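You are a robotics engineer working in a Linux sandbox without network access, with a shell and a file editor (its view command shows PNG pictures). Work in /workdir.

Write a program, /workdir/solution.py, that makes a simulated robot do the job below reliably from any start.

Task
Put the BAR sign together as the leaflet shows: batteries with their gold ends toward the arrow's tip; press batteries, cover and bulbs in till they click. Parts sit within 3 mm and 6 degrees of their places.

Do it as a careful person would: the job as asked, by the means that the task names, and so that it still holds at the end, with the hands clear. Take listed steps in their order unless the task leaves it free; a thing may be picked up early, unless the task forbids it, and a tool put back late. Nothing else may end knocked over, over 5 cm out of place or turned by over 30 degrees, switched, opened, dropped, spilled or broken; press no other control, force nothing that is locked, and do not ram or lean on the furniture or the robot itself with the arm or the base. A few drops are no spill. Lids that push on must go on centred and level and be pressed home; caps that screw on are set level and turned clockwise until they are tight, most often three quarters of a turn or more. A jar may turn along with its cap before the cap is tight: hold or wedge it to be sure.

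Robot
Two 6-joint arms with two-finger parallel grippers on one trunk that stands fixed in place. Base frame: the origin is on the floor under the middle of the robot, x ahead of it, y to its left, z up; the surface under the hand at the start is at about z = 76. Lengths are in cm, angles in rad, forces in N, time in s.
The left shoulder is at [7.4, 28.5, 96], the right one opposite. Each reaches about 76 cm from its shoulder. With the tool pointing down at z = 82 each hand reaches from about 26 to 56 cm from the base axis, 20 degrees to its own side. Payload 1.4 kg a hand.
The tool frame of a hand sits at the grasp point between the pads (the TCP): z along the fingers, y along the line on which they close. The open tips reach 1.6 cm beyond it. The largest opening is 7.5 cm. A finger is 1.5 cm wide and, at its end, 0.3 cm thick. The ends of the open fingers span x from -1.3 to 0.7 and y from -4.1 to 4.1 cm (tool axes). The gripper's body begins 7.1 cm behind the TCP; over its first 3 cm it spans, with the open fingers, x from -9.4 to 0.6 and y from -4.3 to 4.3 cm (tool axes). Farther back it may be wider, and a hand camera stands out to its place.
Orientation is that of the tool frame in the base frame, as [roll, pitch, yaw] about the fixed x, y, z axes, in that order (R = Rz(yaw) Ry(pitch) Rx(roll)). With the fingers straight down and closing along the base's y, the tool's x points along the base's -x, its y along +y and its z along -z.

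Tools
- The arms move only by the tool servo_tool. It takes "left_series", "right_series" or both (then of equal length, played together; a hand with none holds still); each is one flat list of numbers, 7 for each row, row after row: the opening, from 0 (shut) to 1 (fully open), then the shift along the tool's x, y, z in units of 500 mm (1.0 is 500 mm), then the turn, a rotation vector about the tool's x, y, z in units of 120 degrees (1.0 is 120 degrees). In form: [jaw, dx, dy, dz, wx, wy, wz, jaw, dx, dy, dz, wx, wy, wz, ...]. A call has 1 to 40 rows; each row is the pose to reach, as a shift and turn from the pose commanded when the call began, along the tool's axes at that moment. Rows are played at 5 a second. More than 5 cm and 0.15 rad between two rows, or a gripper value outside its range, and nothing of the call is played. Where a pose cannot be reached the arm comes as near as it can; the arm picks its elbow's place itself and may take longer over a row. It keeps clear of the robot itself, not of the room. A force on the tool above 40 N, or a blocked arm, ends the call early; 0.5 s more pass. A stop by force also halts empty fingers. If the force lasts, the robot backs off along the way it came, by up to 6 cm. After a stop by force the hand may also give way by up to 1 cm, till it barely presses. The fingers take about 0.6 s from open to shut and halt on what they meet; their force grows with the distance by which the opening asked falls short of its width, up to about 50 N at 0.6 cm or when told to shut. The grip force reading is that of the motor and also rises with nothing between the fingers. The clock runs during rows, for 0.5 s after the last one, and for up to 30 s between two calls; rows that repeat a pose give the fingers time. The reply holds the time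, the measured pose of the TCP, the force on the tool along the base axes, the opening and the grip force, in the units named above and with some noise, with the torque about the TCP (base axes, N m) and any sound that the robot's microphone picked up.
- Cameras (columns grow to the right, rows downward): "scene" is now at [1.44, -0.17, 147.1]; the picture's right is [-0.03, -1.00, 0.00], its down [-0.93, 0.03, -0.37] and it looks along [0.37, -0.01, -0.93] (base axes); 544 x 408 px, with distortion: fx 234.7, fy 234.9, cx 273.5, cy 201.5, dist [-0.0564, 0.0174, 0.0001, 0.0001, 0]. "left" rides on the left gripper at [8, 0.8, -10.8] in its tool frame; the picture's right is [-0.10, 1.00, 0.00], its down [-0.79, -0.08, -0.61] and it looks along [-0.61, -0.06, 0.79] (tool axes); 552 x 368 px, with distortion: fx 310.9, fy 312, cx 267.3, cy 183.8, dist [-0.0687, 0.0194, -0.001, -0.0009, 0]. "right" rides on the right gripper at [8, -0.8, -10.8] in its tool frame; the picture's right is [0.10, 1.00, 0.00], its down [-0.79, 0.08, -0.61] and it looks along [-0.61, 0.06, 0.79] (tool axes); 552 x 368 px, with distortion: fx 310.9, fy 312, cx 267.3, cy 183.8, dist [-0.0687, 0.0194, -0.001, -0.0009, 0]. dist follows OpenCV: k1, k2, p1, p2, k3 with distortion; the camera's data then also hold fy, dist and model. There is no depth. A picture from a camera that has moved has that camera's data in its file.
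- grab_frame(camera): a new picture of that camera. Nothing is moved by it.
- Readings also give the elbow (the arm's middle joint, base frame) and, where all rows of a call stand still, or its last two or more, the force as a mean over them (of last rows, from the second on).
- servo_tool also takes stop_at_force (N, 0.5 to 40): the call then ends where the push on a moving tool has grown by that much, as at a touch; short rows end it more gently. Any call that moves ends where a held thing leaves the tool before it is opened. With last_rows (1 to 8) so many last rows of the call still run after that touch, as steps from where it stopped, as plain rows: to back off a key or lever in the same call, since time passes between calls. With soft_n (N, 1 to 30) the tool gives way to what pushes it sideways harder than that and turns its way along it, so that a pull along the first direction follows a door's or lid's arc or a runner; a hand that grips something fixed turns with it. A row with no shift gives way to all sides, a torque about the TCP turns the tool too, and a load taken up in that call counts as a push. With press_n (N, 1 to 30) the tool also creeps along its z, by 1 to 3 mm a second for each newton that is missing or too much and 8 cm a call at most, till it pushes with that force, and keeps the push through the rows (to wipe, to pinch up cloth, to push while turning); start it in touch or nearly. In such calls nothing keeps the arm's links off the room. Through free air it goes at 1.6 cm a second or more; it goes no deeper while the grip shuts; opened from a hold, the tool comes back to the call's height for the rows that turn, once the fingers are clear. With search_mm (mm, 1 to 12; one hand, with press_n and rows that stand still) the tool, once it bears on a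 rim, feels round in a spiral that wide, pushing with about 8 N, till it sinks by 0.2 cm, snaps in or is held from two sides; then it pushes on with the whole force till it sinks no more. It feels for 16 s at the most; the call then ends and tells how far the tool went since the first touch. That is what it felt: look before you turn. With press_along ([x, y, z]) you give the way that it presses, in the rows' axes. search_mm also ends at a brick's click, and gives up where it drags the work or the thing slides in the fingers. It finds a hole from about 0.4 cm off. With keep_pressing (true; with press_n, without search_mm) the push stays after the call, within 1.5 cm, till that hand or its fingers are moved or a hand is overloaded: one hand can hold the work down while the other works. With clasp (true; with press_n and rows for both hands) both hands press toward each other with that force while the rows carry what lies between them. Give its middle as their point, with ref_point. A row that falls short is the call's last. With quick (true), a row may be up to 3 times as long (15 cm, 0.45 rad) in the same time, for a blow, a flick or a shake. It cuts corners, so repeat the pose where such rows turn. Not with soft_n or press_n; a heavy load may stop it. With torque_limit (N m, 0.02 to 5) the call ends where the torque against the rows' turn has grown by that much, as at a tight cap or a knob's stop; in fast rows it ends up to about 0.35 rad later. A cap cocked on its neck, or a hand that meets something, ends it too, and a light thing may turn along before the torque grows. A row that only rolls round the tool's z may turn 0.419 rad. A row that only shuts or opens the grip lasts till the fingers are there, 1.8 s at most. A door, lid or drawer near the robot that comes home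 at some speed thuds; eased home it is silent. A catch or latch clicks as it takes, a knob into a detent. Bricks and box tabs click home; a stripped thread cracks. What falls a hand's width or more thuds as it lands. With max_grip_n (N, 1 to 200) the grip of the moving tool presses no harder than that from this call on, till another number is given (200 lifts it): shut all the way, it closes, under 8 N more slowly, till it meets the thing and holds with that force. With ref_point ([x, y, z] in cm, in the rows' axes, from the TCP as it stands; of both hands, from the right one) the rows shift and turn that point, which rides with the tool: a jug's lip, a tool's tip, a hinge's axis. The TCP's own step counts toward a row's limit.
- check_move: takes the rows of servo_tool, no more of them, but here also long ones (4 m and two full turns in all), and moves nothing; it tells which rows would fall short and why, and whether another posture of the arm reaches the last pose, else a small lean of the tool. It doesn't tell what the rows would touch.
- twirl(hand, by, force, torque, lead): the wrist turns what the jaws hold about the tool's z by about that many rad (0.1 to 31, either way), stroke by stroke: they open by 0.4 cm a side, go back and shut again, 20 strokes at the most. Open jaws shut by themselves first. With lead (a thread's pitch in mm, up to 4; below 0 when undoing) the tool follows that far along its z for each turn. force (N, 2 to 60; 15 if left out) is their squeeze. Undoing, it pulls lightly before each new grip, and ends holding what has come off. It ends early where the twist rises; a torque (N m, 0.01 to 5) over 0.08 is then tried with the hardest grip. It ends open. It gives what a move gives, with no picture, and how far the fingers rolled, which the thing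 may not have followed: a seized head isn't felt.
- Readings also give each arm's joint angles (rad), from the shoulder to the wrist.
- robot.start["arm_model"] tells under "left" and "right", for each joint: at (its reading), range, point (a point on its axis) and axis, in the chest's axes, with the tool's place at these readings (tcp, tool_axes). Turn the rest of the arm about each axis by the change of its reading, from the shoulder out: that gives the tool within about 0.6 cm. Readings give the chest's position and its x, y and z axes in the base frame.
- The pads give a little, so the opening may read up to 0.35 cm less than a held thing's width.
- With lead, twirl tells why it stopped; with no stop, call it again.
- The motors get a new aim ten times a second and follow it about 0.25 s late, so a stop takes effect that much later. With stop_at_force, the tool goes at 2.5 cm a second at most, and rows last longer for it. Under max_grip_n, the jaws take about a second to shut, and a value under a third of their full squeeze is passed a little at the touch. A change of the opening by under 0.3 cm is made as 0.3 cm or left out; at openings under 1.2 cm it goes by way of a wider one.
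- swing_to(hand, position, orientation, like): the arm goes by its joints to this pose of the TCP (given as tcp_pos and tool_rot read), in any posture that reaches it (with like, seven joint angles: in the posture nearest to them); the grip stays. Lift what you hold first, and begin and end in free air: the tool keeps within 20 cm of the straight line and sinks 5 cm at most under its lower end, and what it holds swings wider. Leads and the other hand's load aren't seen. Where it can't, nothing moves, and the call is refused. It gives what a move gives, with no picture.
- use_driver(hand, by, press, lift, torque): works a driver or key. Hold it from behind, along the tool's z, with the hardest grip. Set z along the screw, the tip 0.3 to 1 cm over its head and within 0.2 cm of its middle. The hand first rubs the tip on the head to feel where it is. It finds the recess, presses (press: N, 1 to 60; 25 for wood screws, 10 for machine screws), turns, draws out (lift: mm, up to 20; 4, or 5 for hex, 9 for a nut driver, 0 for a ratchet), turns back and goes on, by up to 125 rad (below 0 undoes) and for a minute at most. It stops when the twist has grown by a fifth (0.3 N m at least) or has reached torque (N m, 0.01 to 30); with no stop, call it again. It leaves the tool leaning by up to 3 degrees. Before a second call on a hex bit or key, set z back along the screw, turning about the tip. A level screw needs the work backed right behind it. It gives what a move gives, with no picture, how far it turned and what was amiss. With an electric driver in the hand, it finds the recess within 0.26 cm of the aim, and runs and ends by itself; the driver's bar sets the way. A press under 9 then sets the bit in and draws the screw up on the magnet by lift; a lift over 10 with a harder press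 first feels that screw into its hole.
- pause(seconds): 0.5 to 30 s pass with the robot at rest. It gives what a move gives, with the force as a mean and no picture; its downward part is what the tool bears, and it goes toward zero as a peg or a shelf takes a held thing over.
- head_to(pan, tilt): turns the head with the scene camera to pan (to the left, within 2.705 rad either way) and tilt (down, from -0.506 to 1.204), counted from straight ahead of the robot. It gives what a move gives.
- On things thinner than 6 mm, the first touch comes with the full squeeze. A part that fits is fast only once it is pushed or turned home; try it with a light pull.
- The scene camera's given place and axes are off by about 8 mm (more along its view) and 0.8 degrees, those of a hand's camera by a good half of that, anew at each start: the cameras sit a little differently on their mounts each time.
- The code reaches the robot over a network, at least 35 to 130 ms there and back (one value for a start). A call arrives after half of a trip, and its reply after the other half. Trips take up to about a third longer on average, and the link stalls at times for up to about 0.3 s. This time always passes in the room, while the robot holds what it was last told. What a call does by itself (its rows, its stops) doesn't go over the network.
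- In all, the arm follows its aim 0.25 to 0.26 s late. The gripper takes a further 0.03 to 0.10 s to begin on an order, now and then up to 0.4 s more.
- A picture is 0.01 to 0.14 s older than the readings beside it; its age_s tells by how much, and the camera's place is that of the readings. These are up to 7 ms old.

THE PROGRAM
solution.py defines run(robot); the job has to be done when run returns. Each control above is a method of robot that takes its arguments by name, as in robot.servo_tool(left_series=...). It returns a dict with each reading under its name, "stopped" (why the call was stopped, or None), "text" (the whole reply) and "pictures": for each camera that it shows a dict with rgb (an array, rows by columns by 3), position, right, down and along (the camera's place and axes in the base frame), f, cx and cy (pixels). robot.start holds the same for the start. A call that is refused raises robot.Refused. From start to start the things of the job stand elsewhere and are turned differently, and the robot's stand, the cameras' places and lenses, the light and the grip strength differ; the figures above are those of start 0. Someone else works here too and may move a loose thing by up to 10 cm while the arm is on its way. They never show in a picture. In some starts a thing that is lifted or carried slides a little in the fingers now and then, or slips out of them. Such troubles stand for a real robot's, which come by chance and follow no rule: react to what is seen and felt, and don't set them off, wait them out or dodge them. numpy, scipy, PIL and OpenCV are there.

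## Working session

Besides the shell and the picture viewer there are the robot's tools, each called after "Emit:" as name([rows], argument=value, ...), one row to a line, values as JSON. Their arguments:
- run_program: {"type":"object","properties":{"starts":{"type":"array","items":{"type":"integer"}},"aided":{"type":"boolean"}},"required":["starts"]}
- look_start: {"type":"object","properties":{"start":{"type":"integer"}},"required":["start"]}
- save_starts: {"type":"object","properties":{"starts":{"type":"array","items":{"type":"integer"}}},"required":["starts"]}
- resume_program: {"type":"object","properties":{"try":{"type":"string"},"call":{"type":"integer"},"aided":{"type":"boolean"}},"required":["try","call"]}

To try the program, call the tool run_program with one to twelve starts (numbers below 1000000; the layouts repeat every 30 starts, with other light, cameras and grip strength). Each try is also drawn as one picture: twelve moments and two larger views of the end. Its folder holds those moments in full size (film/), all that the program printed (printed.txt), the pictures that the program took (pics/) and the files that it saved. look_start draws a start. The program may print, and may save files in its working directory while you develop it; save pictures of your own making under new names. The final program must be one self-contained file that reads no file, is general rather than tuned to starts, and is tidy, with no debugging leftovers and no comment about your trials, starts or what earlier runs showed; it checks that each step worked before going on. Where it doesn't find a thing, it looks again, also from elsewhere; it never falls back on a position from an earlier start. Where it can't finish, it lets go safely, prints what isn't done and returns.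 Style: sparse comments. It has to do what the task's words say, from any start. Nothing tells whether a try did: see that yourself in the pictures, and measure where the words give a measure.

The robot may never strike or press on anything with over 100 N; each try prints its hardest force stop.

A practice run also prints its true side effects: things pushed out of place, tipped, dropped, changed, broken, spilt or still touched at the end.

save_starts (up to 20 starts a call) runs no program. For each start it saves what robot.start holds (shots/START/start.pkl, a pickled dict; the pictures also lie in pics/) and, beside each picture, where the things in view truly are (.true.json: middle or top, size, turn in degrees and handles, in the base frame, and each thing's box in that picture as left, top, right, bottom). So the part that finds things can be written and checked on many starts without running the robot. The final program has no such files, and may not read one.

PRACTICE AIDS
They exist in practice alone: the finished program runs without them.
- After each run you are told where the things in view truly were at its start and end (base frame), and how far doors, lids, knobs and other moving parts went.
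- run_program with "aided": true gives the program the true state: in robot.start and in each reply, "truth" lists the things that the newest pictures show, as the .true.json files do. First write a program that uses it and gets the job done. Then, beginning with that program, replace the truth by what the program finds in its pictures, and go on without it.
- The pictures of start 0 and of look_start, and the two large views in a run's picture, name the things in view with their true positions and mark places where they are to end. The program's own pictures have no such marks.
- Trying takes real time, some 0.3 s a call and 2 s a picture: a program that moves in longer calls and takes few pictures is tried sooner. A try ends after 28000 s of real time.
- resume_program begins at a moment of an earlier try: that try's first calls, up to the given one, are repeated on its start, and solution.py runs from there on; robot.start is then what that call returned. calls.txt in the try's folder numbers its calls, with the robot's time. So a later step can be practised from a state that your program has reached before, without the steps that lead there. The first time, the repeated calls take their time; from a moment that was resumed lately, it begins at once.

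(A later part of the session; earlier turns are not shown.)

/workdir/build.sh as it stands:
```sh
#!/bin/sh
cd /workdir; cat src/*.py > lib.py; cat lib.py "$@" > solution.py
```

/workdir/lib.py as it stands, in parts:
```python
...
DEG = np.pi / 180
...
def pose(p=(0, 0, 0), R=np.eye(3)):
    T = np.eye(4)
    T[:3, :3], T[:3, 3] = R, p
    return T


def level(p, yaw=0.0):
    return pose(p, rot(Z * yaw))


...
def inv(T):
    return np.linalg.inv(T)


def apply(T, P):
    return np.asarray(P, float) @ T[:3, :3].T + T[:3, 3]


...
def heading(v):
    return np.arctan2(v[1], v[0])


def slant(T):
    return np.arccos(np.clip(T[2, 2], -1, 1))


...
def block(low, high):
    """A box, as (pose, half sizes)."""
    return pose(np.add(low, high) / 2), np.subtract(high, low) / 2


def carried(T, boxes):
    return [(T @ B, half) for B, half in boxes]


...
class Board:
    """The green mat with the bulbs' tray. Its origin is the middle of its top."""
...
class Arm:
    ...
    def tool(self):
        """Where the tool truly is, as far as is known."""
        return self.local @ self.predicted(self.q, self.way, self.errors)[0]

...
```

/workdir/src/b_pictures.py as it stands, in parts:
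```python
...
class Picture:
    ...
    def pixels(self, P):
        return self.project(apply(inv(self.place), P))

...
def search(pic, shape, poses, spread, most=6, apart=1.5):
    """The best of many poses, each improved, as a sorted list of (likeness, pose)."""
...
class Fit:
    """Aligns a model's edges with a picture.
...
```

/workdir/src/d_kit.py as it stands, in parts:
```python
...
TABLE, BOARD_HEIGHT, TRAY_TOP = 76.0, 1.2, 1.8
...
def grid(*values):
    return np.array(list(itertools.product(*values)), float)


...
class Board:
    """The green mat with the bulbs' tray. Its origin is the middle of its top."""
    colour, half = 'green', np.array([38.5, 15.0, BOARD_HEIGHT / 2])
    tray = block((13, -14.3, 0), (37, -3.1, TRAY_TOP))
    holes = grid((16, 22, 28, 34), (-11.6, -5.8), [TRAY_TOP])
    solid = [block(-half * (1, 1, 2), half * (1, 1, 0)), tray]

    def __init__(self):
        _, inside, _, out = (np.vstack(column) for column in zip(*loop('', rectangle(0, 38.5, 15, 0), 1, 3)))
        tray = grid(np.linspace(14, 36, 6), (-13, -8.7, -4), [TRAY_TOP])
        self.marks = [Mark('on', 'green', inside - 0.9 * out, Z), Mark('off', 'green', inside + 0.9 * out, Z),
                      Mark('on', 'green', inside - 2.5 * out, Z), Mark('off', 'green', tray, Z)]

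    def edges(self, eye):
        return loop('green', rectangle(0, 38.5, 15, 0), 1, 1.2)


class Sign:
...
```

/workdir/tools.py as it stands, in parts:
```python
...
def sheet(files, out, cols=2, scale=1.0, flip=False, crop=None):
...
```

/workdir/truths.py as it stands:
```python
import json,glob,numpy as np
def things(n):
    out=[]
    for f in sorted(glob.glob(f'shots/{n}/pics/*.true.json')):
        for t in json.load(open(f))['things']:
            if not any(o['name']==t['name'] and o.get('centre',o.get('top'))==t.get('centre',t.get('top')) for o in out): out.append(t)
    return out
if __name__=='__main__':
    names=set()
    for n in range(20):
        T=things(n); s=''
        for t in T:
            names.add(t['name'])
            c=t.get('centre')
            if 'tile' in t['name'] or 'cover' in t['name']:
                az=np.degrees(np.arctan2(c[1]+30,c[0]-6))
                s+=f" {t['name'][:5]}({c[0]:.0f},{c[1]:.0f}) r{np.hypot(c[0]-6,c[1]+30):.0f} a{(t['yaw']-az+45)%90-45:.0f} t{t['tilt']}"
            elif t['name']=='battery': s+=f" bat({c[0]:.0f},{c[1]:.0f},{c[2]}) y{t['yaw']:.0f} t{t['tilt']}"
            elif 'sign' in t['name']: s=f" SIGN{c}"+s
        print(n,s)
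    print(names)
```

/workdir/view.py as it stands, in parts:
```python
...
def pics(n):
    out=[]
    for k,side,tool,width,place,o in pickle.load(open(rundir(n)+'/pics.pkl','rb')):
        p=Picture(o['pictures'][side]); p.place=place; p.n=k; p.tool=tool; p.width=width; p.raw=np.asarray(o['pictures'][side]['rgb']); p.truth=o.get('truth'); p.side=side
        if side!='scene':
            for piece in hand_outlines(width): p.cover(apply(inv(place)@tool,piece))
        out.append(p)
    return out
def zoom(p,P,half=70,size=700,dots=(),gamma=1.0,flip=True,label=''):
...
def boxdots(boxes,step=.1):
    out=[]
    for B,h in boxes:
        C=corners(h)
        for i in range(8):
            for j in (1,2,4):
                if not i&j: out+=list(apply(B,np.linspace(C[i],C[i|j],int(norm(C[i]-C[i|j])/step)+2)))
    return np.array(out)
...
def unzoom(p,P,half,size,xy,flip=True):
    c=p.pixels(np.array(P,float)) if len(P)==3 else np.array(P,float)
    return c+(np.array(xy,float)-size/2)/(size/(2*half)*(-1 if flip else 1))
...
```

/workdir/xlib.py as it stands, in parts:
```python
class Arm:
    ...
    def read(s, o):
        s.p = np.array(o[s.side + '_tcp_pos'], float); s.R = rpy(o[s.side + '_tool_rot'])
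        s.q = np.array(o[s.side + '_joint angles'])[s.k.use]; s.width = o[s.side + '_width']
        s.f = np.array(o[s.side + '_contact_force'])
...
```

View /workdir/start0/pics/000_scene.png

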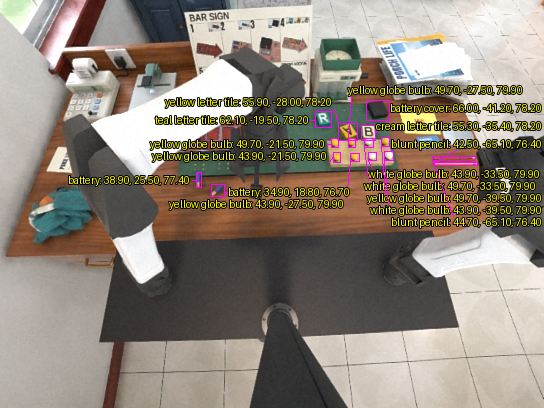

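```bash
cd /workdir && python3 truths.py; ls shots/3/pics; python3 -c "
import json
d=json.load(open('shots/3/pics/000_scene.true.json'))
print(d.keys())
for t in d['things']: print(t)
"; cat tools.py | head -40
```

```text
0  cream(55,-35) r50 a0 t0 yello(56,-28) r50 a19 t0 teal (62,-20) r57 a-2 t0 bat(35,19,76.7) y135 t0 bat(39,26,77.4) y-179 t19 batte(66,-41) r61 a20 t0
1  cream(64,-19) r59 a-23 t0 yello(72,-14) r68 a-9 t0 teal (64,-33) r58 a19 t0 bat(43,15,76.7) y-28 t113 bat(46,31,77.9) y145 t0 batte(77,-34) r71 a-2 t16
2  SIGN[56.0, 14.9, 78.8] cream(57,-32) r51 a2 t0 yello(62,-24) r57 a-38 t0 teal (58,-42) r53 a-38 t0 bat(44,17,77.9) y-90 t0 bat(36,22,76.7) y91 t16 batte(70,-41) r65 a20 t0
3  cream(64,-24) r58 a-21 t0 yello(71,-24) r65 a-13 t0 teal (71,-31) r65 a10 t0 bat(42,19,76.7) y114 t0 bat(40,33,76.7) y-143 t0 batte(70,-39) r65 a20 t18
4  SIGN[56.0, 14.9, 78.8] cream(57,-20) r52 a13 t0 yello(58,-31) r52 a-1 t0 teal (58,-44) r53 a8 t0 bat(42,11,77.9) y-99 t0 bat(41,29,77.9) y-168 t0 batte(71,-40) r66 a-23 t16
5  SIGN[61.0, 9.9, 78.8] cream(71,-33) r65 a6 t0 yello(62,-28) r56 a-26 t0 teal (62,-45) r58 a15 t0 bat(49,12,77.9) y-90 t0 bat(43,18,76.7) y85 t0 batte(70,-50) r67 a13 t21
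6  cream(57,-32) r51 a2 t0 yello(61,-23) r56 a28 t0 teal (55,-39) r50 a7 t0 bat(38,17,76.7) y159 t0 bat(38,30,76.7) y78 t0 batte(70,-42) r66 a-11 t16
7  SIGN[61.0, 9.9, 78.8] cream(71,-34) r65 a-15 t0 yello(66,-25) r61 a43 t0 teal (61,-37) r55 a-27 t0 bat(41,9,76.7) y140 t84 bat(43,20,76.7) y-58 t0 batte(71,-42) r66 a10 t0
8  cream(72,-26) r66 a-33 t0 yello(62,-30) r56 a9 t0 teal (65,-50) r62 a-45 t19 bat(43,12,77.3) y-154 t24 bat(40,22,76.7) y122 t0 batte(76,-44) r72 a7 t18
9  SIGN[61.0, 9.9, 78.8] cream(61,-47) r58 a22 t0 yello(71,-31) r65 a1 t0 teal (64,-30) r58 a-4 t0 bat(42,11,76.7) y141 t0 bat(40,21,76.7) y145 t0 batte(70,-41) r65 a-45 t0
10  cream(61,-29) r55 a35 t0 yello(66,-17) r61 a-28 t0 teal (62,-36) r56 a12 t0 bat(40,13,76.7) y-39 t157 bat(42,38,76.7) y-158 t0 batte(70,-26) r64 a-23 t0
11  cream(61,-32) r55 a26 t0 yello(71,-17) r66 a-18 t0 teal (63,-40) r58 a-10 t17 bat(42,23,76.7) y-139 t118 bat(41,28,76.7) y50 t0 batte(70,-27) r64 a-20 t0
12  cream(61,-16) r57 a38 t0 yello(72,-15) r67 a-33 t0 teal (65,-39) r59 a12 t0 bat(46,21,77.9) y68 t0 bat(41,35,76.7) y-175 t0 batte(74,-36) r68 a-7 t0
13  cream(59,-20) r54 a31 t0 yello(67,-31) r61 a3 t0 teal (46,-45) r43 a20 t29 bat(42,12,77.9) y-108 t0 bat(38,28,76.7) y-129 t0 batte(65,-41) r60 a5 t0
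14  cream(61,-34) r55 a24 t0 yello(60,-25) r55 a-30 t0 teal (56,-50) r54 a11 t22 bat(43,9,76.7) y-146 t70 bat(43,15,76.7) y47 t0 batte(71,-42) r66 a10 t0
15  cream(62,-14) r58 a-42 t0 yello(71,-20) r66 a29 t0 teal (63,-34) r57 a16 t0 bat(46,16,77.9) y-172 t0 bat(40,25,76.7) y94 t0 batte(72,-34) r66 a-29 t0
16  cream(63,-23) r57 a-7 t0 yello(65,-14) r61 a39 t0 teal (62,-31) r56 a-33 t0 bat(39,24,76.7) y162 t0 bat(41,30,76.7) y-100 t67 batte(74,-37) r69 a8 t14
17  cream(57,-32) r51 a2 t0 yello(65,-26) r59 a-22 t0 teal (57,-20) r52 a33 t0 bat(37,17,76.7) y-13 t0 bat(34,20,76.7) y-29 t137 batte(63,-43) r59 a5 t0
18  cream(62,-38) r57 a-31 t0 yello(70,-19) r65 a-5 t0 teal (61,-20) r56 a43 t0 bat(42,19,76.7) y-138 t81 bat(37,37,76.7) y61 t47 batte(76,-33) r70 a34 t15
19  cream(62,-22) r56 a-32 t0 yello(71,-17) r66 a-30 t0 teal (62,-35) r56 a5 t0 bat(42,16,76.7) y-44 t0 bat(42,28,76.7) y-45 t0 batte(74,-33) r69 a7 t0
{'blunt pencil', 'arrow sign', 'white globe bulb', 'yellow globe bulb', 'battery', 'battery cover', 'green project board', 'cream letter tile', 'teal letter tile', 'yellow letter tile'}
000_left.json
000_left.png
000_left.true.json
000_right.json
000_right.png
000_right.true.json
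000_scene.json
000_scene.png
000_scene.true.json
dict_keys(['time_s', 'things'])
{'name': 'cream letter tile', 'centre': [63.5, -23.7, 78.2], 'size': [4.4, 5.4, 2.1], 'yaw': 165.0, 'tilt': 0, 'foot_top_z': [77.2, 79.3], 'box': [359, 197, 377, 214]}
{'name': 'yellow letter tile', 'centre': [70.8, -23.8, 78.2], 'size': [4.4, 5.4, 2.1], 'yaw': 82.0, 'tilt': 0, 'foot_top_z': [77.2, 79.3], 'box': [359, 181, 373, 197]}
{'name': 'teal letter tile', 'centre': [71.1, -30.6, 78.2], 'size': [4.4, 5.4, 2.1], 'yaw': 9.0, 'tilt': 0, 'foot_top_z': [77.2, 79.3], 'box': [376, 184, 396, 196]}
{'name': 'yellow globe bulb', 'centre': [48.9, -16.5, 79.9], 'size': [2.5, 2.5, 4.1], 'yaw': -90.0, 'tilt': 0, 'foot_top_z': [77.9, 82.0], 'box': [347, 232, 356, 242]}
{'name': 'yellow globe bulb', 'centre': [54.7, -16.5, 79.9], 'size': [2.5, 2.5, 4.1], 'yaw': -90.0, 'tilt': 0, 'foot_top_z': [77.9, 82.0], 'box': [345, 216, 354, 226]}
{'name': 'white globe bulb', 'centre': [48.9, -28.5, 79.9], 'size': [2.5, 2.5, 4.1], 'yaw': -90.0, 'tilt': 0, 'foot_top_z': [77.9, 82.0], 'box': [387, 235, 397, 245]}
{'name': 'white globe bulb', 'centre': [54.7, -28.5, 79.9], 'size': [2.5, 2.5, 4.1], 'yaw': -90.0, 'tilt': 0, 'foot_top_z': [77.9, 82.0], 'box': [385, 219, 394, 229]}
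{'name': 'yellow globe bulb', 'centre': [54.7, -22.5, 79.9], 'size': [2.5, 2.5, 4.1], 'yaw': -90.0, 'tilt': 0, 'foot_top_z': [77.9, 82.0], 'box': [366, 218, 374, 228]}
{'name': 'yellow globe bulb', 'centre': [54.7, -34.5, 79.9], 'size': [2.5, 2.5, 4.1], 'yaw': -90.0, 'tilt': 0, 'foot_top_z': [77.9, 82.0], 'box': [404, 221, 414, 231]}
{'name': 'white globe bulb', 'centre': [48.9, -34.5, 79.9], 'size': [2.5, 2.5, 4.1], 'yaw': -90.0, 'tilt': 0, 'foot_top_z': [77.9, 82.0], 'box': [408, 238, 418, 247]}
{'name': 'yellow globe bulb', 'centre': [48.9, -22.5, 79.9], 'size': [2.5, 2.5, 4.1], 'yaw': -90.0, 'tilt': 0, 'foot_top_z': [77.9, 82.0], 'box': [367, 234, 376, 244]}
{'name': 'battery', 'centre': [42.3, 19.4, 76.7], 'size': [5.0, 1.4, 1.4], 'yaw': 114.0, 'tilt': 0, 'foot_top_z': [76.0, 77.4], 'box': [220, 247, 234, 256]}
{'name': 'battery', 'centre': [40.1, 32.9, 76.7], 'size': [5.0, 1.4, 1.4], 'yaw': -143.0, 'tilt': 0, 'foot_top_z': [76.0, 77.4], 'box': [178, 245, 188, 261]}
{'name': 'battery cover', 'centre': [70.3, -39.4, 78.2], 'size': [6.7, 5.9, 2.1], 'yaw': 102.0, 'tilt': 18, 'foot_top_z': [76.0, 80.3], 'box': [400, 185, 424, 203]}
{'name': 'blunt pencil', 'centre': [47.5, -60.1, 76.4], 'size': [17.8, 0.7, 0.7], 'yaw': -91.0, 'tilt': 0, 'foot_top_z': [76.0, 76.7], 'box': [469, 256, 522, 264]}
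{'name': 'blunt pencil', 'centre': [49.7, -60.1, 76.4], 'size': [17.8, 0.7, 0.7], 'yaw': -90.0, 'tilt': 0, 'foot_top_z': [76.0, 76.7], 'box': [467, 250, 519, 258]}
import cv2, numpy as np, sys
def sheet(files, out, cols=2, scale=1.0, flip=False, crop=None):
    ims=[]
    for f in files:
        im=cv2.imread(f) if isinstance(f,str) else f
        if crop: im=im[crop[1]:crop[3],crop[0]:crop[2]]
        if flip: im=im[::-1,::-1]
        im=cv2.resize(im,None,fx=scale,fy=scale,interpolation=cv2.INTER_CUBIC)
        if isinstance(f,str): cv2.putText(im,f.split('/')[-1][:-4],(4,14),0,0.5,(0,255,255),1)
        ims.append(im)
    h=max(i.shape[0] for i in ims); w=max(i.shape[1] for i in ims)
    ims=[cv2.copyMakeBorder(i,0,h-i.shape[0],0,w-i.shape[1],0) for i in ims]
    while len(ims)%cols: ims.append(np.zeros_like(ims[0]))
    cv2.imwrite(out,np.vstack([np.hstack(ims[i:i+cols]) for i in range(0,len(ims),cols)]))
```

```bash
cd /workdir && ./build.sh && python3 -c "
from tools import sheet
sheet(['runs/003_start0/pics/004_scene.png','runs/005_start0/pics/037_scene.png'],'v/a.png',1,2.2,crop=(60,20,520,260))
"; ls runs; ls runs/003_start0/pics | head -30; cat runs/003_start0/pics/004_scene.json
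```

```text
002_start1
003_start0
004_start0
005_start0
006_start0
007_start1
008_start0
009_start0
010_start0
011_start0
012_start0
013_start0
014_start0
000_left.json
000_left.png
000_right.json
000_right.png
000_scene.json
000_scene.png
004_scene.json
004_scene.png
006_left.json
006_left.png
008_left.json
008_left.png
011_left.json
011_left.png
013_left.json
013_left.png
015_left.json
015_left.png
018_left.json
018_left.png
020_left.json
020_left.png
022_left.json
022_left.png
024_left.json
024_left.png
028_right.json
028_right.png
030_right.json
030_right.png
{"position": [3.6, -0.01, 149.19], "right": [-0.0013, -1.0, 0.0], "down": [-0.7831, 0.001, -0.6219], "along": [0.6219, -0.0008, -0.7831], "f": 234.7, "cx": 273.5, "cy": 201.5, "fy": 234.9, "dist": [-0.0564, 0.0174, 0.0001, 0.0001, 0], "model": "radial", "age_s": 0.017}
```

View /workdir/v/a.png

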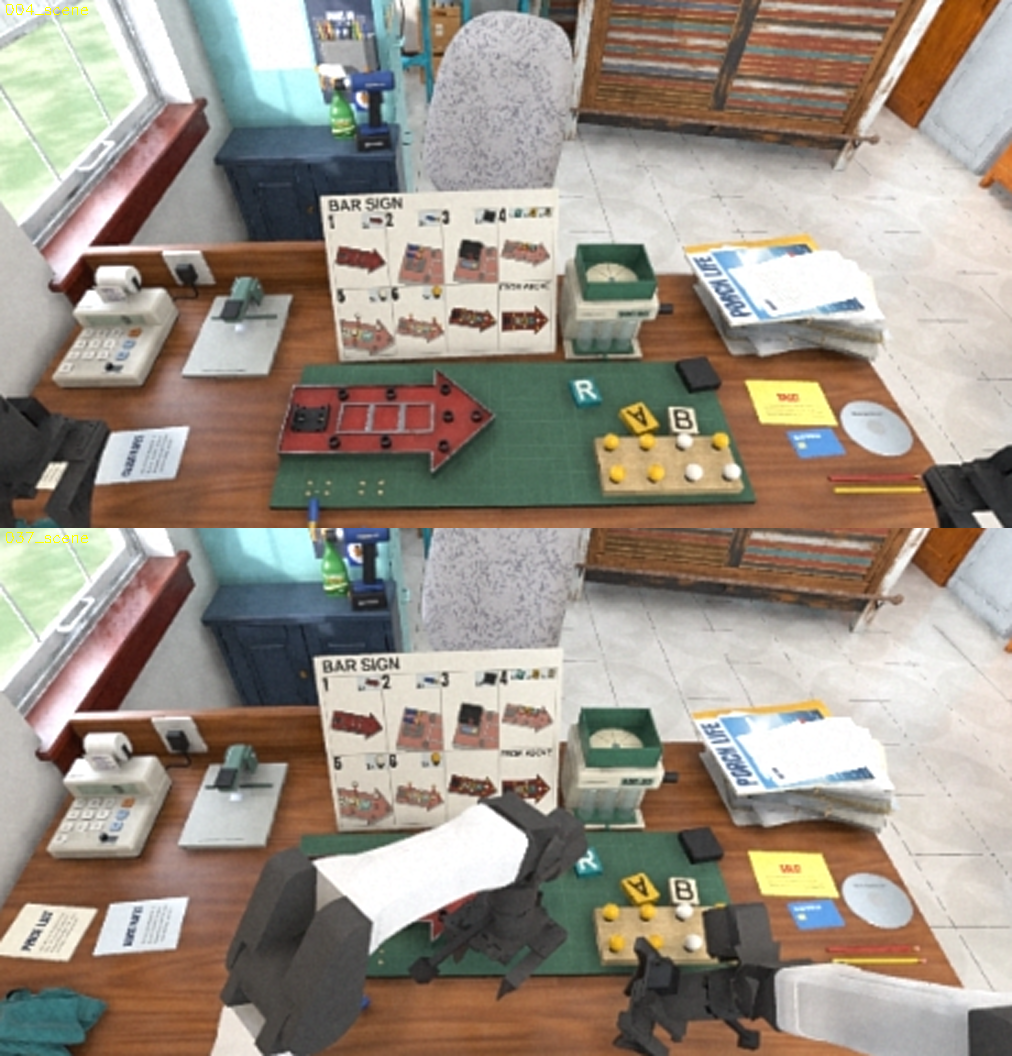

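```bash
cd /workdir && python3 -c "
from truths import *
for n in range(20):
    for t in things(n):
        if 'board' in t['name'] or 'sign' in t['name']: print(n,t)
" | head; ls runs/*/pics.pkl; python3 -c "
from view import *
for n in (8,9,10,11):
    for p in pics(n): print(n,p.n,p.side,p.tool[:3,3],p.tool[:3,2],p.width)
"
```

```text
2 {'name': 'green project board', 'centre': [55.5, -5.5, 77.5], 'size': [77.0, 30.0, 3.0], 'yaw': -90.0, 'tilt': 0, 'foot_top_z': [76.0, 79.0], 'box': [-24, 130, 520, 277]}
2 {'name': 'arrow sign', 'centre': [56.0, 14.9, 78.8], 'size': [35.8, 21.8, 3.3], 'yaw': -90.0, 'tilt': 0, 'foot_top_z': [77.2, 80.5], 'box': [250, 173, 502, 278]}
4 {'name': 'arrow sign', 'centre': [56.0, 14.9, 78.8], 'size': [35.8, 21.8, 3.3], 'yaw': -90.0, 'tilt': 0, 'foot_top_z': [77.2, 80.5], 'box': [209, 193, 453, 300]}
5 {'name': 'arrow sign', 'centre': [61.0, 9.9, 78.8], 'size': [35.8, 21.8, 3.3], 'yaw': -90.0, 'tilt': 0, 'foot_top_z': [77.2, 80.5], 'box': [235, 205, 475, 300]}
5 {'name': 'green project board', 'centre': [60.5, -10.5, 77.5], 'size': [77.0, 30.0, 3.0], 'yaw': -90.0, 'tilt': 0, 'foot_top_z': [76.0, 79.0], 'box': [-24, 161, 488, 299]}
7 {'name': 'arrow sign', 'centre': [61.0, 9.9, 78.8], 'size': [35.8, 21.8, 3.3], 'yaw': -90.0, 'tilt': 0, 'foot_top_z': [77.2, 80.5], 'box': [211, 195, 441, 286]}
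9 {'name': 'arrow sign', 'centre': [61.0, 9.9, 78.8], 'size': [35.8, 21.8, 3.3], 'yaw': -90.0, 'tilt': 0, 'foot_top_z': [77.2, 80.5], 'box': [251, 196, 490, 303]}
9 {'name': 'green project board', 'centre': [60.5, -10.5, 77.5], 'size': [77.0, 30.0, 3.0], 'yaw': -90.0, 'tilt': 0, 'foot_top_z': [76.0, 79.0], 'box': [-24, 143, 497, 312]}
runs/008_start0/pics.pkl
runs/009_start0/pics.pkl
runs/010_start0/pics.pkl
runs/011_start0/pics.pkl
runs/012_start0/pics.pkl
runs/013_start0/pics.pkl
runs/014_start0/pics.pkl
8 4 left [49.94 15.08 89.83] [ 0.33 -0.02 -0.94] 7.5
8 6 left [52.28 23.93 85.92] [ 0.42 -0.   -0.91] 7.5
8 8 left [51.87  6.05 86.97] [ 0.4  -0.14 -0.91] 7.5
8 10 left [52.92 28.52 84.01] [ 0.25 -0.   -0.97] 7.5
8 12 left [53.03 28.53 84.14] [ 0.18  0.   -0.98] 7.5
8 15 left [53.06 28.28 83.95] [ 0.18  0.   -0.98] 7.5
8 17 left [55.09 28.47 82.91] [ 0.26  0.   -0.97] 7.5
8 19 left [34.93 18.73 82.02] [ 0. -0. -1.] 7.5
9 21 left [35.   18.69 79.64] [ 0.   -0.01 -1.  ] 7.5
9 23 left [34.91 18.9  79.45] [-0.  0. -1.] 7.5
9 25 left [35.95 18.77 79.47] [-0.04 -0.17 -0.99] 7.5
9 28 right [49.92  0.65 90.1 ] [ 0.3   0.21 -0.93] 7.5
9 30 right [45.09  5.02 87.95] [ 0.22  0.26 -0.94] 7.5
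9 32 right [51.92 -2.26 85.04] [ 0.35  0.24 -0.91] 7.5
9 34 right [48.18 -8.03 84.32] [ 0.15  0.4  -0.9 ] 7.5
9 36 right [ 59.85 -19.47  81.94] [ 0.41  0.07 -0.91] 7.5
9 38 right [ 61.04 -19.06  81.88] [ 0.33  0.47 -0.82] 7.5
9 40 right [ 60.87 -20.12  81.73] [ 0.46 -0.33 -0.82] 7.5
9 42 right [ 54.94 -31.03  82.96] [ 0.26 -0.   -0.97] 7.5
9 44 right [ 53.96 -31.05  83.  ] [ 0.13  0.22 -0.97] 7.5
9 46 right [ 53.92 -30.94  83.25] [ 0.13 -0.22 -0.97] 7.5
9 48 right [ 64.06 -40.98  83.18] [ 0.52 -0.09 -0.85] 7.5
9 50 right [ 62.96 -40.98  83.31] [ 0.52  0.36 -0.77] 7.5
9 52 right [ 62.09 -42.05  82.99] [ 0.42 -0.49 -0.77] 7.5
9 54 right [ 43.92 -21.5   84.91] [ 0.34  0.   -0.94] 7.5
9 56 right [ 43.52 -21.45  81.32] [ 0.35 -0.   -0.94] 4.51
9 58 right [ 43.38 -21.54  81.13] [ 0.34 -0.   -0.94] 2.38
9 60 right [ 43.49 -21.52  85.34] [ 0.34 -0.   -0.94] 2.38
9 62 right [ 46.84 -10.17  82.95] [ 0.32  0.12 -0.94] 2.38
9 64 right [ 46.42 -10.33  80.96] [ 0.32  0.12 -0.94] 2.38
9 66 right [ 46.52 -10.19  80.61] [ 0.33  0.11 -0.94] 2.38
9 68 right [ 46.54 -10.17  80.61] [ 0.32  0.12 -0.94] 4.48
9 70 right [ 45.37 -10.61  84.56] [ 0.33  0.12 -0.94] 7.48
9 72 right [ 49.06 -10.07  81.13] [ 0.67  0.24 -0.71] 7.48
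9 74 right [47.07 -9.01 82.92] [ 0.07  0.34 -0.94] 7.48
10 77 left [34.5  19.03 80.19] [ 0.12 -0.12 -0.99] 4.0
10 81 left [34.16 18.66 81.65] [ 0.12 -0.13 -0.99] 1.34
10 83 left [57.5  28.04 83.3 ] [-0.    0.17 -0.98] 1.34
10 85 left [57.26 28.03 82.31] [-0.01  0.17 -0.99] 1.34
10 87 left [57.27 27.96 82.41] [-0.01  0.17 -0.99] 1.34
10 89 left [57.49 28.13 81.47] [ 0.01  0.17 -0.99] 1.34
10 91 left [57.48 28.13 81.  ] [ 0.02  0.17 -0.99] 1.34
10 93 left [57.47 28.12 80.96] [ 0.03  0.17 -0.99] 1.34
10 96 left [57.48 28.12 80.98] [ 0.03  0.17 -0.99] 2.13
11 100 left [38.68 25.55 80.88] [ 0.33 -0.   -0.95] 4.03
11 104 left [38.45 25.54 82.25] [ 0.32 -0.   -0.95] 1.34
11 106 left [54.45 28.42 83.41] [-0.    0.01 -1.  ] 1.34
11 108 left [54.57 28.51 82.47] [-0.  0. -1.] 1.34
11 110 left [54.5  28.4  80.87] [ 0.   -0.01 -1.  ] 1.34
11 113 left [54.47 28.4  83.47] [-0.01 -0.01 -1.  ] 2.13
11 117 left [46.98 21.93 80.12] [ 0.01 -0.   -1.  ] 0.0
11 120 left [48.43 22.14 80.04] [-0.01  0.01 -1.  ] 0.0
11 122 left [48.43 22.14 80.07] [-0.05  0.01 -1.  ] 0.0
11 124 left [48.44 22.13 80.08] [-0.08  0.02 -1.  ] 0.0
11 126 left [48.42 22.13 79.99] [ 0.01 -0.   -1.  ] 0.0
```

```bash
cd /workdir && python3 -c "
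from view import *
P={p.n:p for n in (8,9,10,11) for p in pics(n)}
B=level((55.5,-5.3,77.2),-np.pi/2)
b=Board()
d=boxdots(carried(B,b.solid),.3)
h=apply(B,b.holes)
ims=[zoom(P[100],(43.5,22,77.6),150,700,[(d,(0,255,255))]),zoom(P[4],(43.5,17,77.6),150,700,[(d,(0,255,255))]),zoom(P[60],(47,-28,79),200,700,[(d,(0,255,255)),(h,(255,0,255))]),zoom(P[42],(48,-30,79),250,700,[(d,(0,255,255)),(h,(255,0,255))])]
sheet(ims,'v/a.png',2)
"
```

```text
(no output)
```

View /workdir/v/a.png

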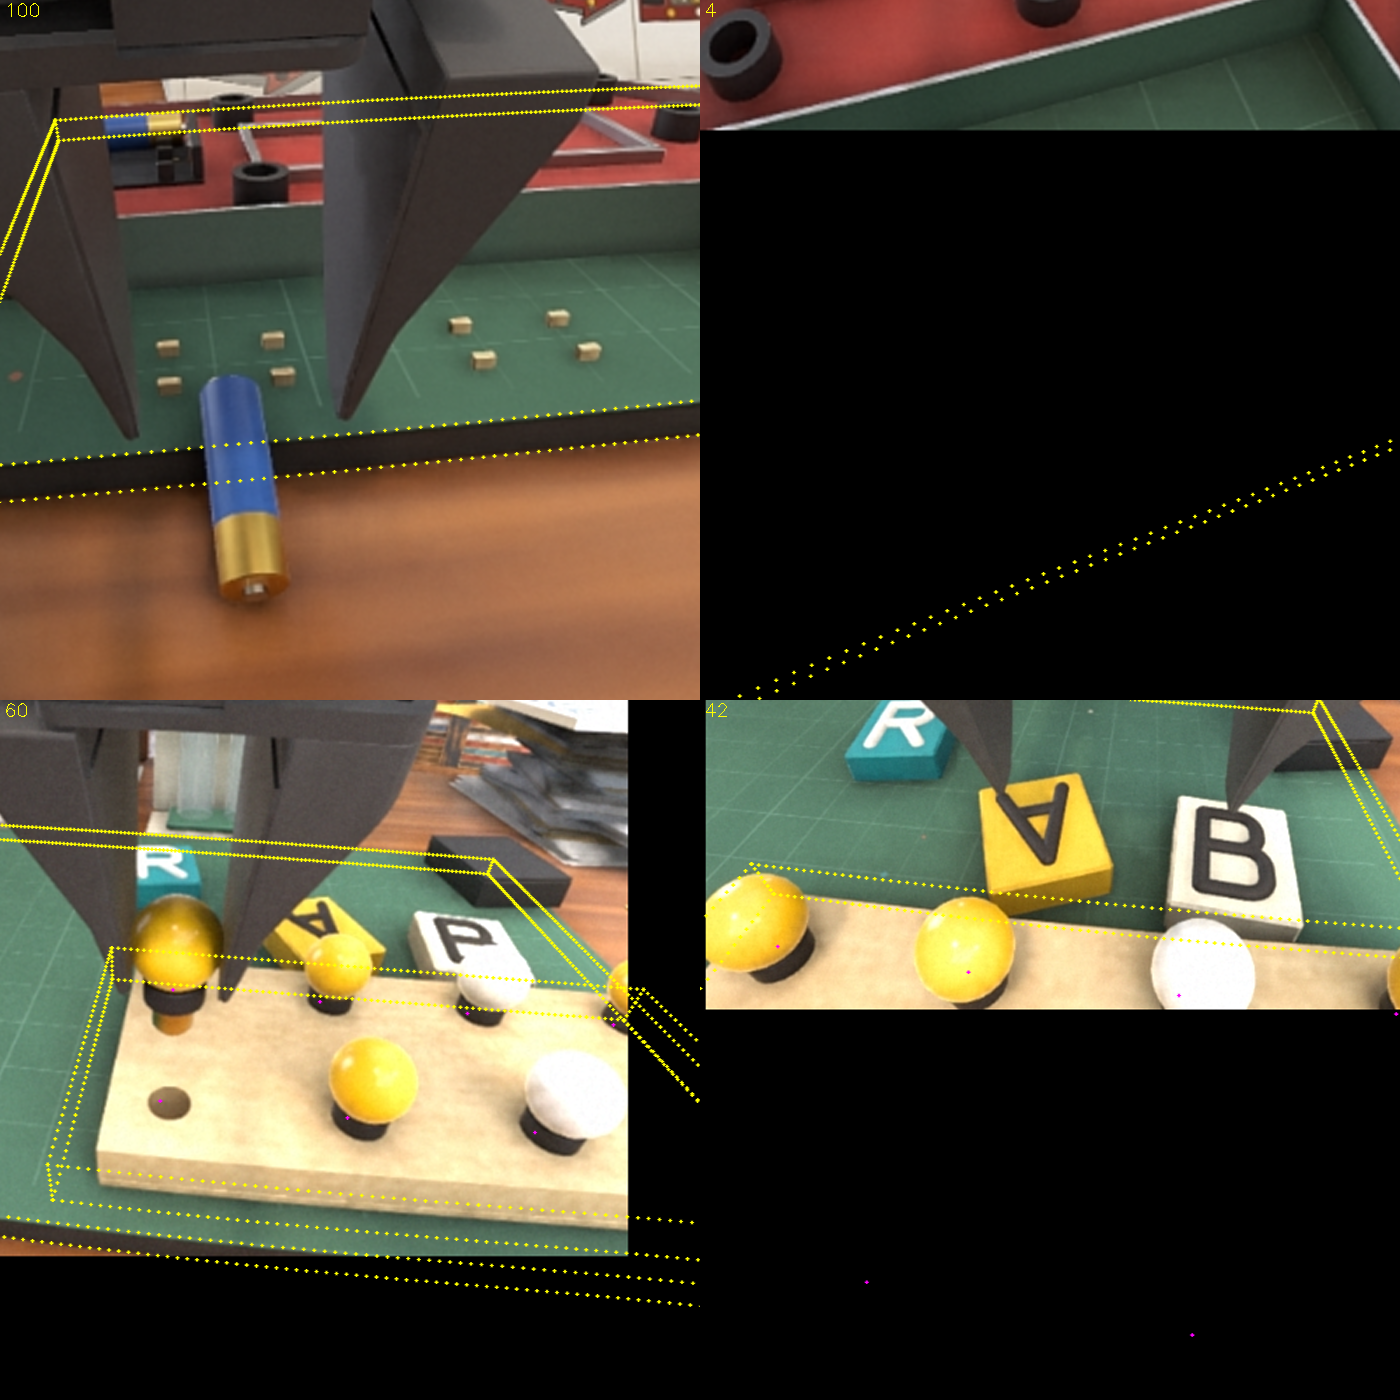

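```bash
cd /workdir && python3 -c "
from view import *
from scipy.optimize import least_squares
P={p.n:p for n in (8,9,10,11) for p in pics(n)}
B=level((55.5,-5.3,77.2),-np.pi/2)
def bp(p,c,half,xy,z):
    uv=unzoom(p,c,half,700,xy); r=least_squares(lambda x:p.pixels(np.r_[x,z])-uv,c[:2]); w=np.r_[r.x,z]; return w,apply(inv(B),w)
for xy in [(168,343),(273,336),(170,380),(283,371),(460,320),(558,313),(484,355),(589,347)]: print(bp(P[100],(43.5,22,77.6),150,xy,77.5))
print(bp(P[100],(43.5,22,77.6),150,(283,387),77.2))
print('tray')
for xy in [(98,448),(620,498),(250,268),(600,293),(120,330),(168,403)]: print(bp(P[60],(47,-28,79),200,xy,79))
for xy in [(30,190),(690,256)]: print(bp(P[42],(48,-30,79),250,xy,79))
"
```

```text
(array([44.77, 26.99, 77.5 ]), array([-32.29, -10.73,   0.3 ]))
(array([44.69, 23.97, 77.5 ]), array([-29.27, -10.81,   0.3 ]))
(array([42.94, 26.97, 77.5 ]), array([-32.27, -12.56,   0.3 ]))
(array([42.92, 23.95, 77.5 ]), array([-29.25, -12.58,   0.3 ]))
(array([44.74, 18.4 , 77.5 ]), array([-23.7 , -10.76,   0.3 ]))
(array([44.69, 15.38, 77.5 ]), array([-20.68, -10.81,   0.3 ]))
(array([42.87, 18.4 , 77.5 ]), array([-23.7 , -12.63,   0.3 ]))
(array([42.82, 15.38, 77.5 ]), array([-20.68, -12.68,   0.3 ]))
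(array([42.61, 24.  , 77.2 ]), array([-29.3 , -12.89,   0.  ]))
tray
(array([ 41.91, -19.65,  79.  ]), array([ 14.35, -13.59,   1.8 ]))
(array([ 41.76, -34.75,  79.  ]), array([ 29.45, -13.74,   1.8 ]))
(array([ 51.64, -24.57,  79.  ]), array([19.27, -3.86,  1.8 ]))
(array([ 51.83, -40.01,  79.  ]), array([34.71, -3.67,  1.8 ]))
(array([ 47.02, -19.53,  79.  ]), array([14.23, -8.48,  1.8 ]))
(array([ 43.83, -21.57,  79.  ]), array([ 16.27, -11.67,   1.8 ]))
(array([ 51.3 , -18.37,  79.  ]), array([13.07, -4.2 ,  1.8 ]))
(array([ 51.39, -39.83,  79.  ]), array([34.53, -4.11,  1.8 ]))
```

```bash
cd /workdir && python3 - <<'E'
import re
s=open('src/d_kit.py').read()
s=s.replace("""    tray = block((13, -14.3, 0), (37, -3.1, TRAY_TOP))
    holes = grid((16, 22, 28, 34), (-11.6, -5.8), [TRAY_TOP])
    solid = [block(-half * (1, 1, 2), half * (1, 1, 0)), tray]
""","""    tray = block((14, -13.65, 0), (36, -3.75, TRAY_TOP))
    holes = grid((16, 22, 28, 34), (-11.6, -5.8), [TRAY_TOP])
    solid = [block(-half * (1, 1, 2), half * (1, 1, 0)), tray]
    solid += [block(p - (0.3, 0.15, 0), p + (0.3, 0.15, 0.3)) for p in grid((-32.3, -29.3, -23.7, -20.7), (-12.6, -10.8), [0])]
""").replace("tray = grid(np.linspace(14, 36, 6), (-13, -8.7, -4), [TRAY_TOP])","tray = grid(np.linspace(15, 35, 6), (-12.8, -8.7, -4.6), [TRAY_TOP])")
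open('src/d_kit.py','w').write(s)
E
./build.sh; cat > t1.py <<'E'
from view import *
import json,time,sys
from truths import things
def load(f):
    d=json.load(open(f[:-4]+'.json')); d['rgb']=cv2.imread(f)[...,::-1]; p=Picture(d); p.raw=d['rgb']; p.n=f; return p
if __name__=='__main__':
  files=['runs/003_start0/pics/004_scene.png','runs/005_start0/pics/037_scene.png']+[f'shots/{n}/pics/000_scene.png' for n in range(20)]
  board,sign=Board(),Sign()
  for f in files:
    p=load(f); t=time.time()
    poses=np.array([level((x,y,77.2),a) for x,y,a in grid(np.arange(40,76,1.5),np.arange(-30,20,1.5),-np.pi/2+np.arange(-12,13,4)*DEG)])
    r=search(p,board,poses,(0,0,.03,1,1,0),2)
    T=r[0][1]; F=Fit(p,T,board.edges,[.014]*3+[1.2,1.2,1.2],[5,4,3,2],pivot=p.place)
    t1=time.time()-t; t=time.time()
    poses=np.array([T@level((x,y,0),a) for x,y,a in grid(np.arange(-32,10,1.5),np.arange(-12,13,1.5),np.arange(-30,31,6)*DEG)])
    r2=search(p,sign,poses,(0,0,.05,1,1,0),2)
    print(f[:14],round(r[0][0],2),T[:3,3],round(heading(T[:3,0])/DEG,1),F.count,round(F.share,2),F.pose[:3,3],round(slant(F.pose)/DEG,2),round(t1,1),'|',[(round(s,2),S[:2,3],round(heading(S[:3,0])/DEG,1)) for s,S in r2[:1]],round(time.time()-t,1))
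E
python3 t1.py
```

```text
runs/003_start 0.85 [54.79 -6.79 77.2 ] -89.4 129 0.72 [55.65 -6.79 76.39] 0.05 0.3 | [(np.float64(0.9), array([55.35, 13.81]), np.float64(-89.7))] 0.2
runs/005_start 0.69 [54.84 -6.1  77.2 ] -89.2 61 0.34 [54.83 -5.88 77.85] 0.36 0.3 | [(np.float64(0.69), array([58.8, 12.4]), np.float64(-99.4))] 0.2
shots/0/pics/0 0.72 [54.65 -6.18 77.2 ] -89.7 94 0.53 [55.39 -6.39 76.37] 0.36 0.3 | [(np.float64(0.72), array([55.24, 22.7 ]), np.float64(-89.4))] 0.2
shots/1/pics/0 0.7 [60.35  0.27 77.2 ] -90.3 80 0.45 [60.29  0.72 77.93] 0.25 0.3 | [(np.float64(0.7), array([65.13,  9.33]), np.float64(-78.8))] 0.2
shots/2/pics/0 0.71 [55.52 -7.9  77.2 ] -89.7 75 0.42 [56.12 -7.8  76.86] 0.34 0.3 | [(np.float64(0.72), array([44.78, 20.15]), np.float64(-77.6))] 0.2
shots/3/pics/0 0.67 [62.71 -1.3  77.2 ] -89.6 87 0.49 [62.57 -0.64 78.16] 0.54 0.3 | [(np.float64(0.7), array([56.7 ,  0.71]), np.float64(-77.8))] 0.2
shots/4/pics/0 0.77 [55.86 -7.32 77.2 ] -89.1 118 0.66 [56.74 -7.56 76.28] 0.34 0.3 | [(np.float64(0.75), array([56.61, 12.95]), np.float64(-89.9))] 0.2
shots/5/pics/0 0.67 [ 60.48 -12.36  77.2 ] -89.8 66 0.37 [ 61.27 -11.81  76.65] 0.47 0.3 | [(np.float64(0.69), array([52.97, -4.58]), np.float64(-77.7))] 0.2
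shots/6/pics/0 0.76 [55.7  -4.93 77.2 ] -89.5 112 0.63 [55.72 -5.36 77.91] 0.19 0.3 | [(np.float64(0.76), array([56.77, 15.06]), np.float64(-89.3))] 0.2
shots/7/pics/0 0.69 [59.48 -9.09 77.2 ] -89.2 90 0.51 [60.91 -9.92 75.7 ] 0.51 0.3 | [(np.float64(0.7), array([ 68.53, -12.59]), np.float64(-70.6))] 0.2
shots/8/pics/0 0.7 [ 59.87 -10.34  77.2 ] -90.0 74 0.42 [ 59.5  -10.25  78.24] 0.44 0.3 | [(np.float64(0.7), array([49.18,  5.25]), np.float64(-85.8))] 0.2
shots/9/pics/0 0.7 [ 62.   -10.34  77.2 ] -89.0 96 0.54 [61.49 -9.67 78.17] 0.16 0.3 | [(np.float64(0.7), array([66.41,  2.53]), np.float64(-76.9))] 0.2
shots/10/pics/ 0.66 [60.49 -1.19 77.2 ] -90.6 77 0.43 [60.17 -0.44 78.3 ] 0.28 0.3 | [(np.float64(0.7), array([67.12, 20.55]), np.float64(-114.0))] 0.2
shots/11/pics/ 0.72 [60.82  0.72 77.2 ] -90.2 92 0.52 [61.03  0.99 77.72] 0.47 0.3 | [(np.float64(0.7), array([56.31, -7.38]), np.float64(-84.3))] 0.2
shots/12/pics/ 0.67 [61.43 -0.57 77.2 ] -89.5 81 0.46 [61.81 -0.57 77.24] 0.29 0.3 | [(np.float64(0.69), array([50.73, 14.46]), np.float64(-88.0))] 0.2
shots/13/pics/ 0.73 [56.93 -5.52 77.2 ] -89.2 100 0.56 [56.9  -4.95 78.1 ] 0.3 0.3 | [(np.float64(0.72), array([58.13, 16.11]), np.float64(-88.4))] 0.2
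shots/14/pics/ 0.69 [58.36 -9.64 77.2 ] -90.4 82 0.46 [ 59.82 -10.36  75.81] 0.09 0.3 | [(np.float64(0.7), array([59.8, 11.5]), np.float64(-96.5))] 0.2
shots/15/pics/ 0.7 [60.13  1.11 77.2 ] -89.9 93 0.52 [60.94  1.03 76.57] 0.55 0.3 | [(np.float64(0.71), array([49.37, 28.79]), np.float64(-78.4))] 0.2
shots/16/pics/ 0.73 [60.53  0.89 77.2 ] -89.9 90 0.51 [60.6   1.38 78.06] 0.24 0.3 | [(np.float64(0.72), array([62.08, 22.14]), np.float64(-89.2))] 0.2
shots/17/pics/ 0.72 [53.66 -5.35 77.2 ] -90.1 87 0.49 [54.41 -5.39 76.62] 0.3 0.3 | [(np.float64(0.74), array([49.06, 14.47]), np.float64(-68.4))] 0.2
shots/18/pics/ 0.67 [59.27 -0.87 77.2 ] -90.4 80 0.45 [59.38 -0.4  77.86] 0.37 0.3 | [(np.float64(0.7), array([67.04, 20.09]), np.float64(-120.5))] 0.2
shots/19/pics/ 0.71 [60.06  0.84 77.2 ] -89.6 92 0.52 [60.22  1.16 77.76] 0.39 0.3 | [(np.float64(0.71), array([59.21, -5.1 ]), np.float64(-64.7))] 0.2
```

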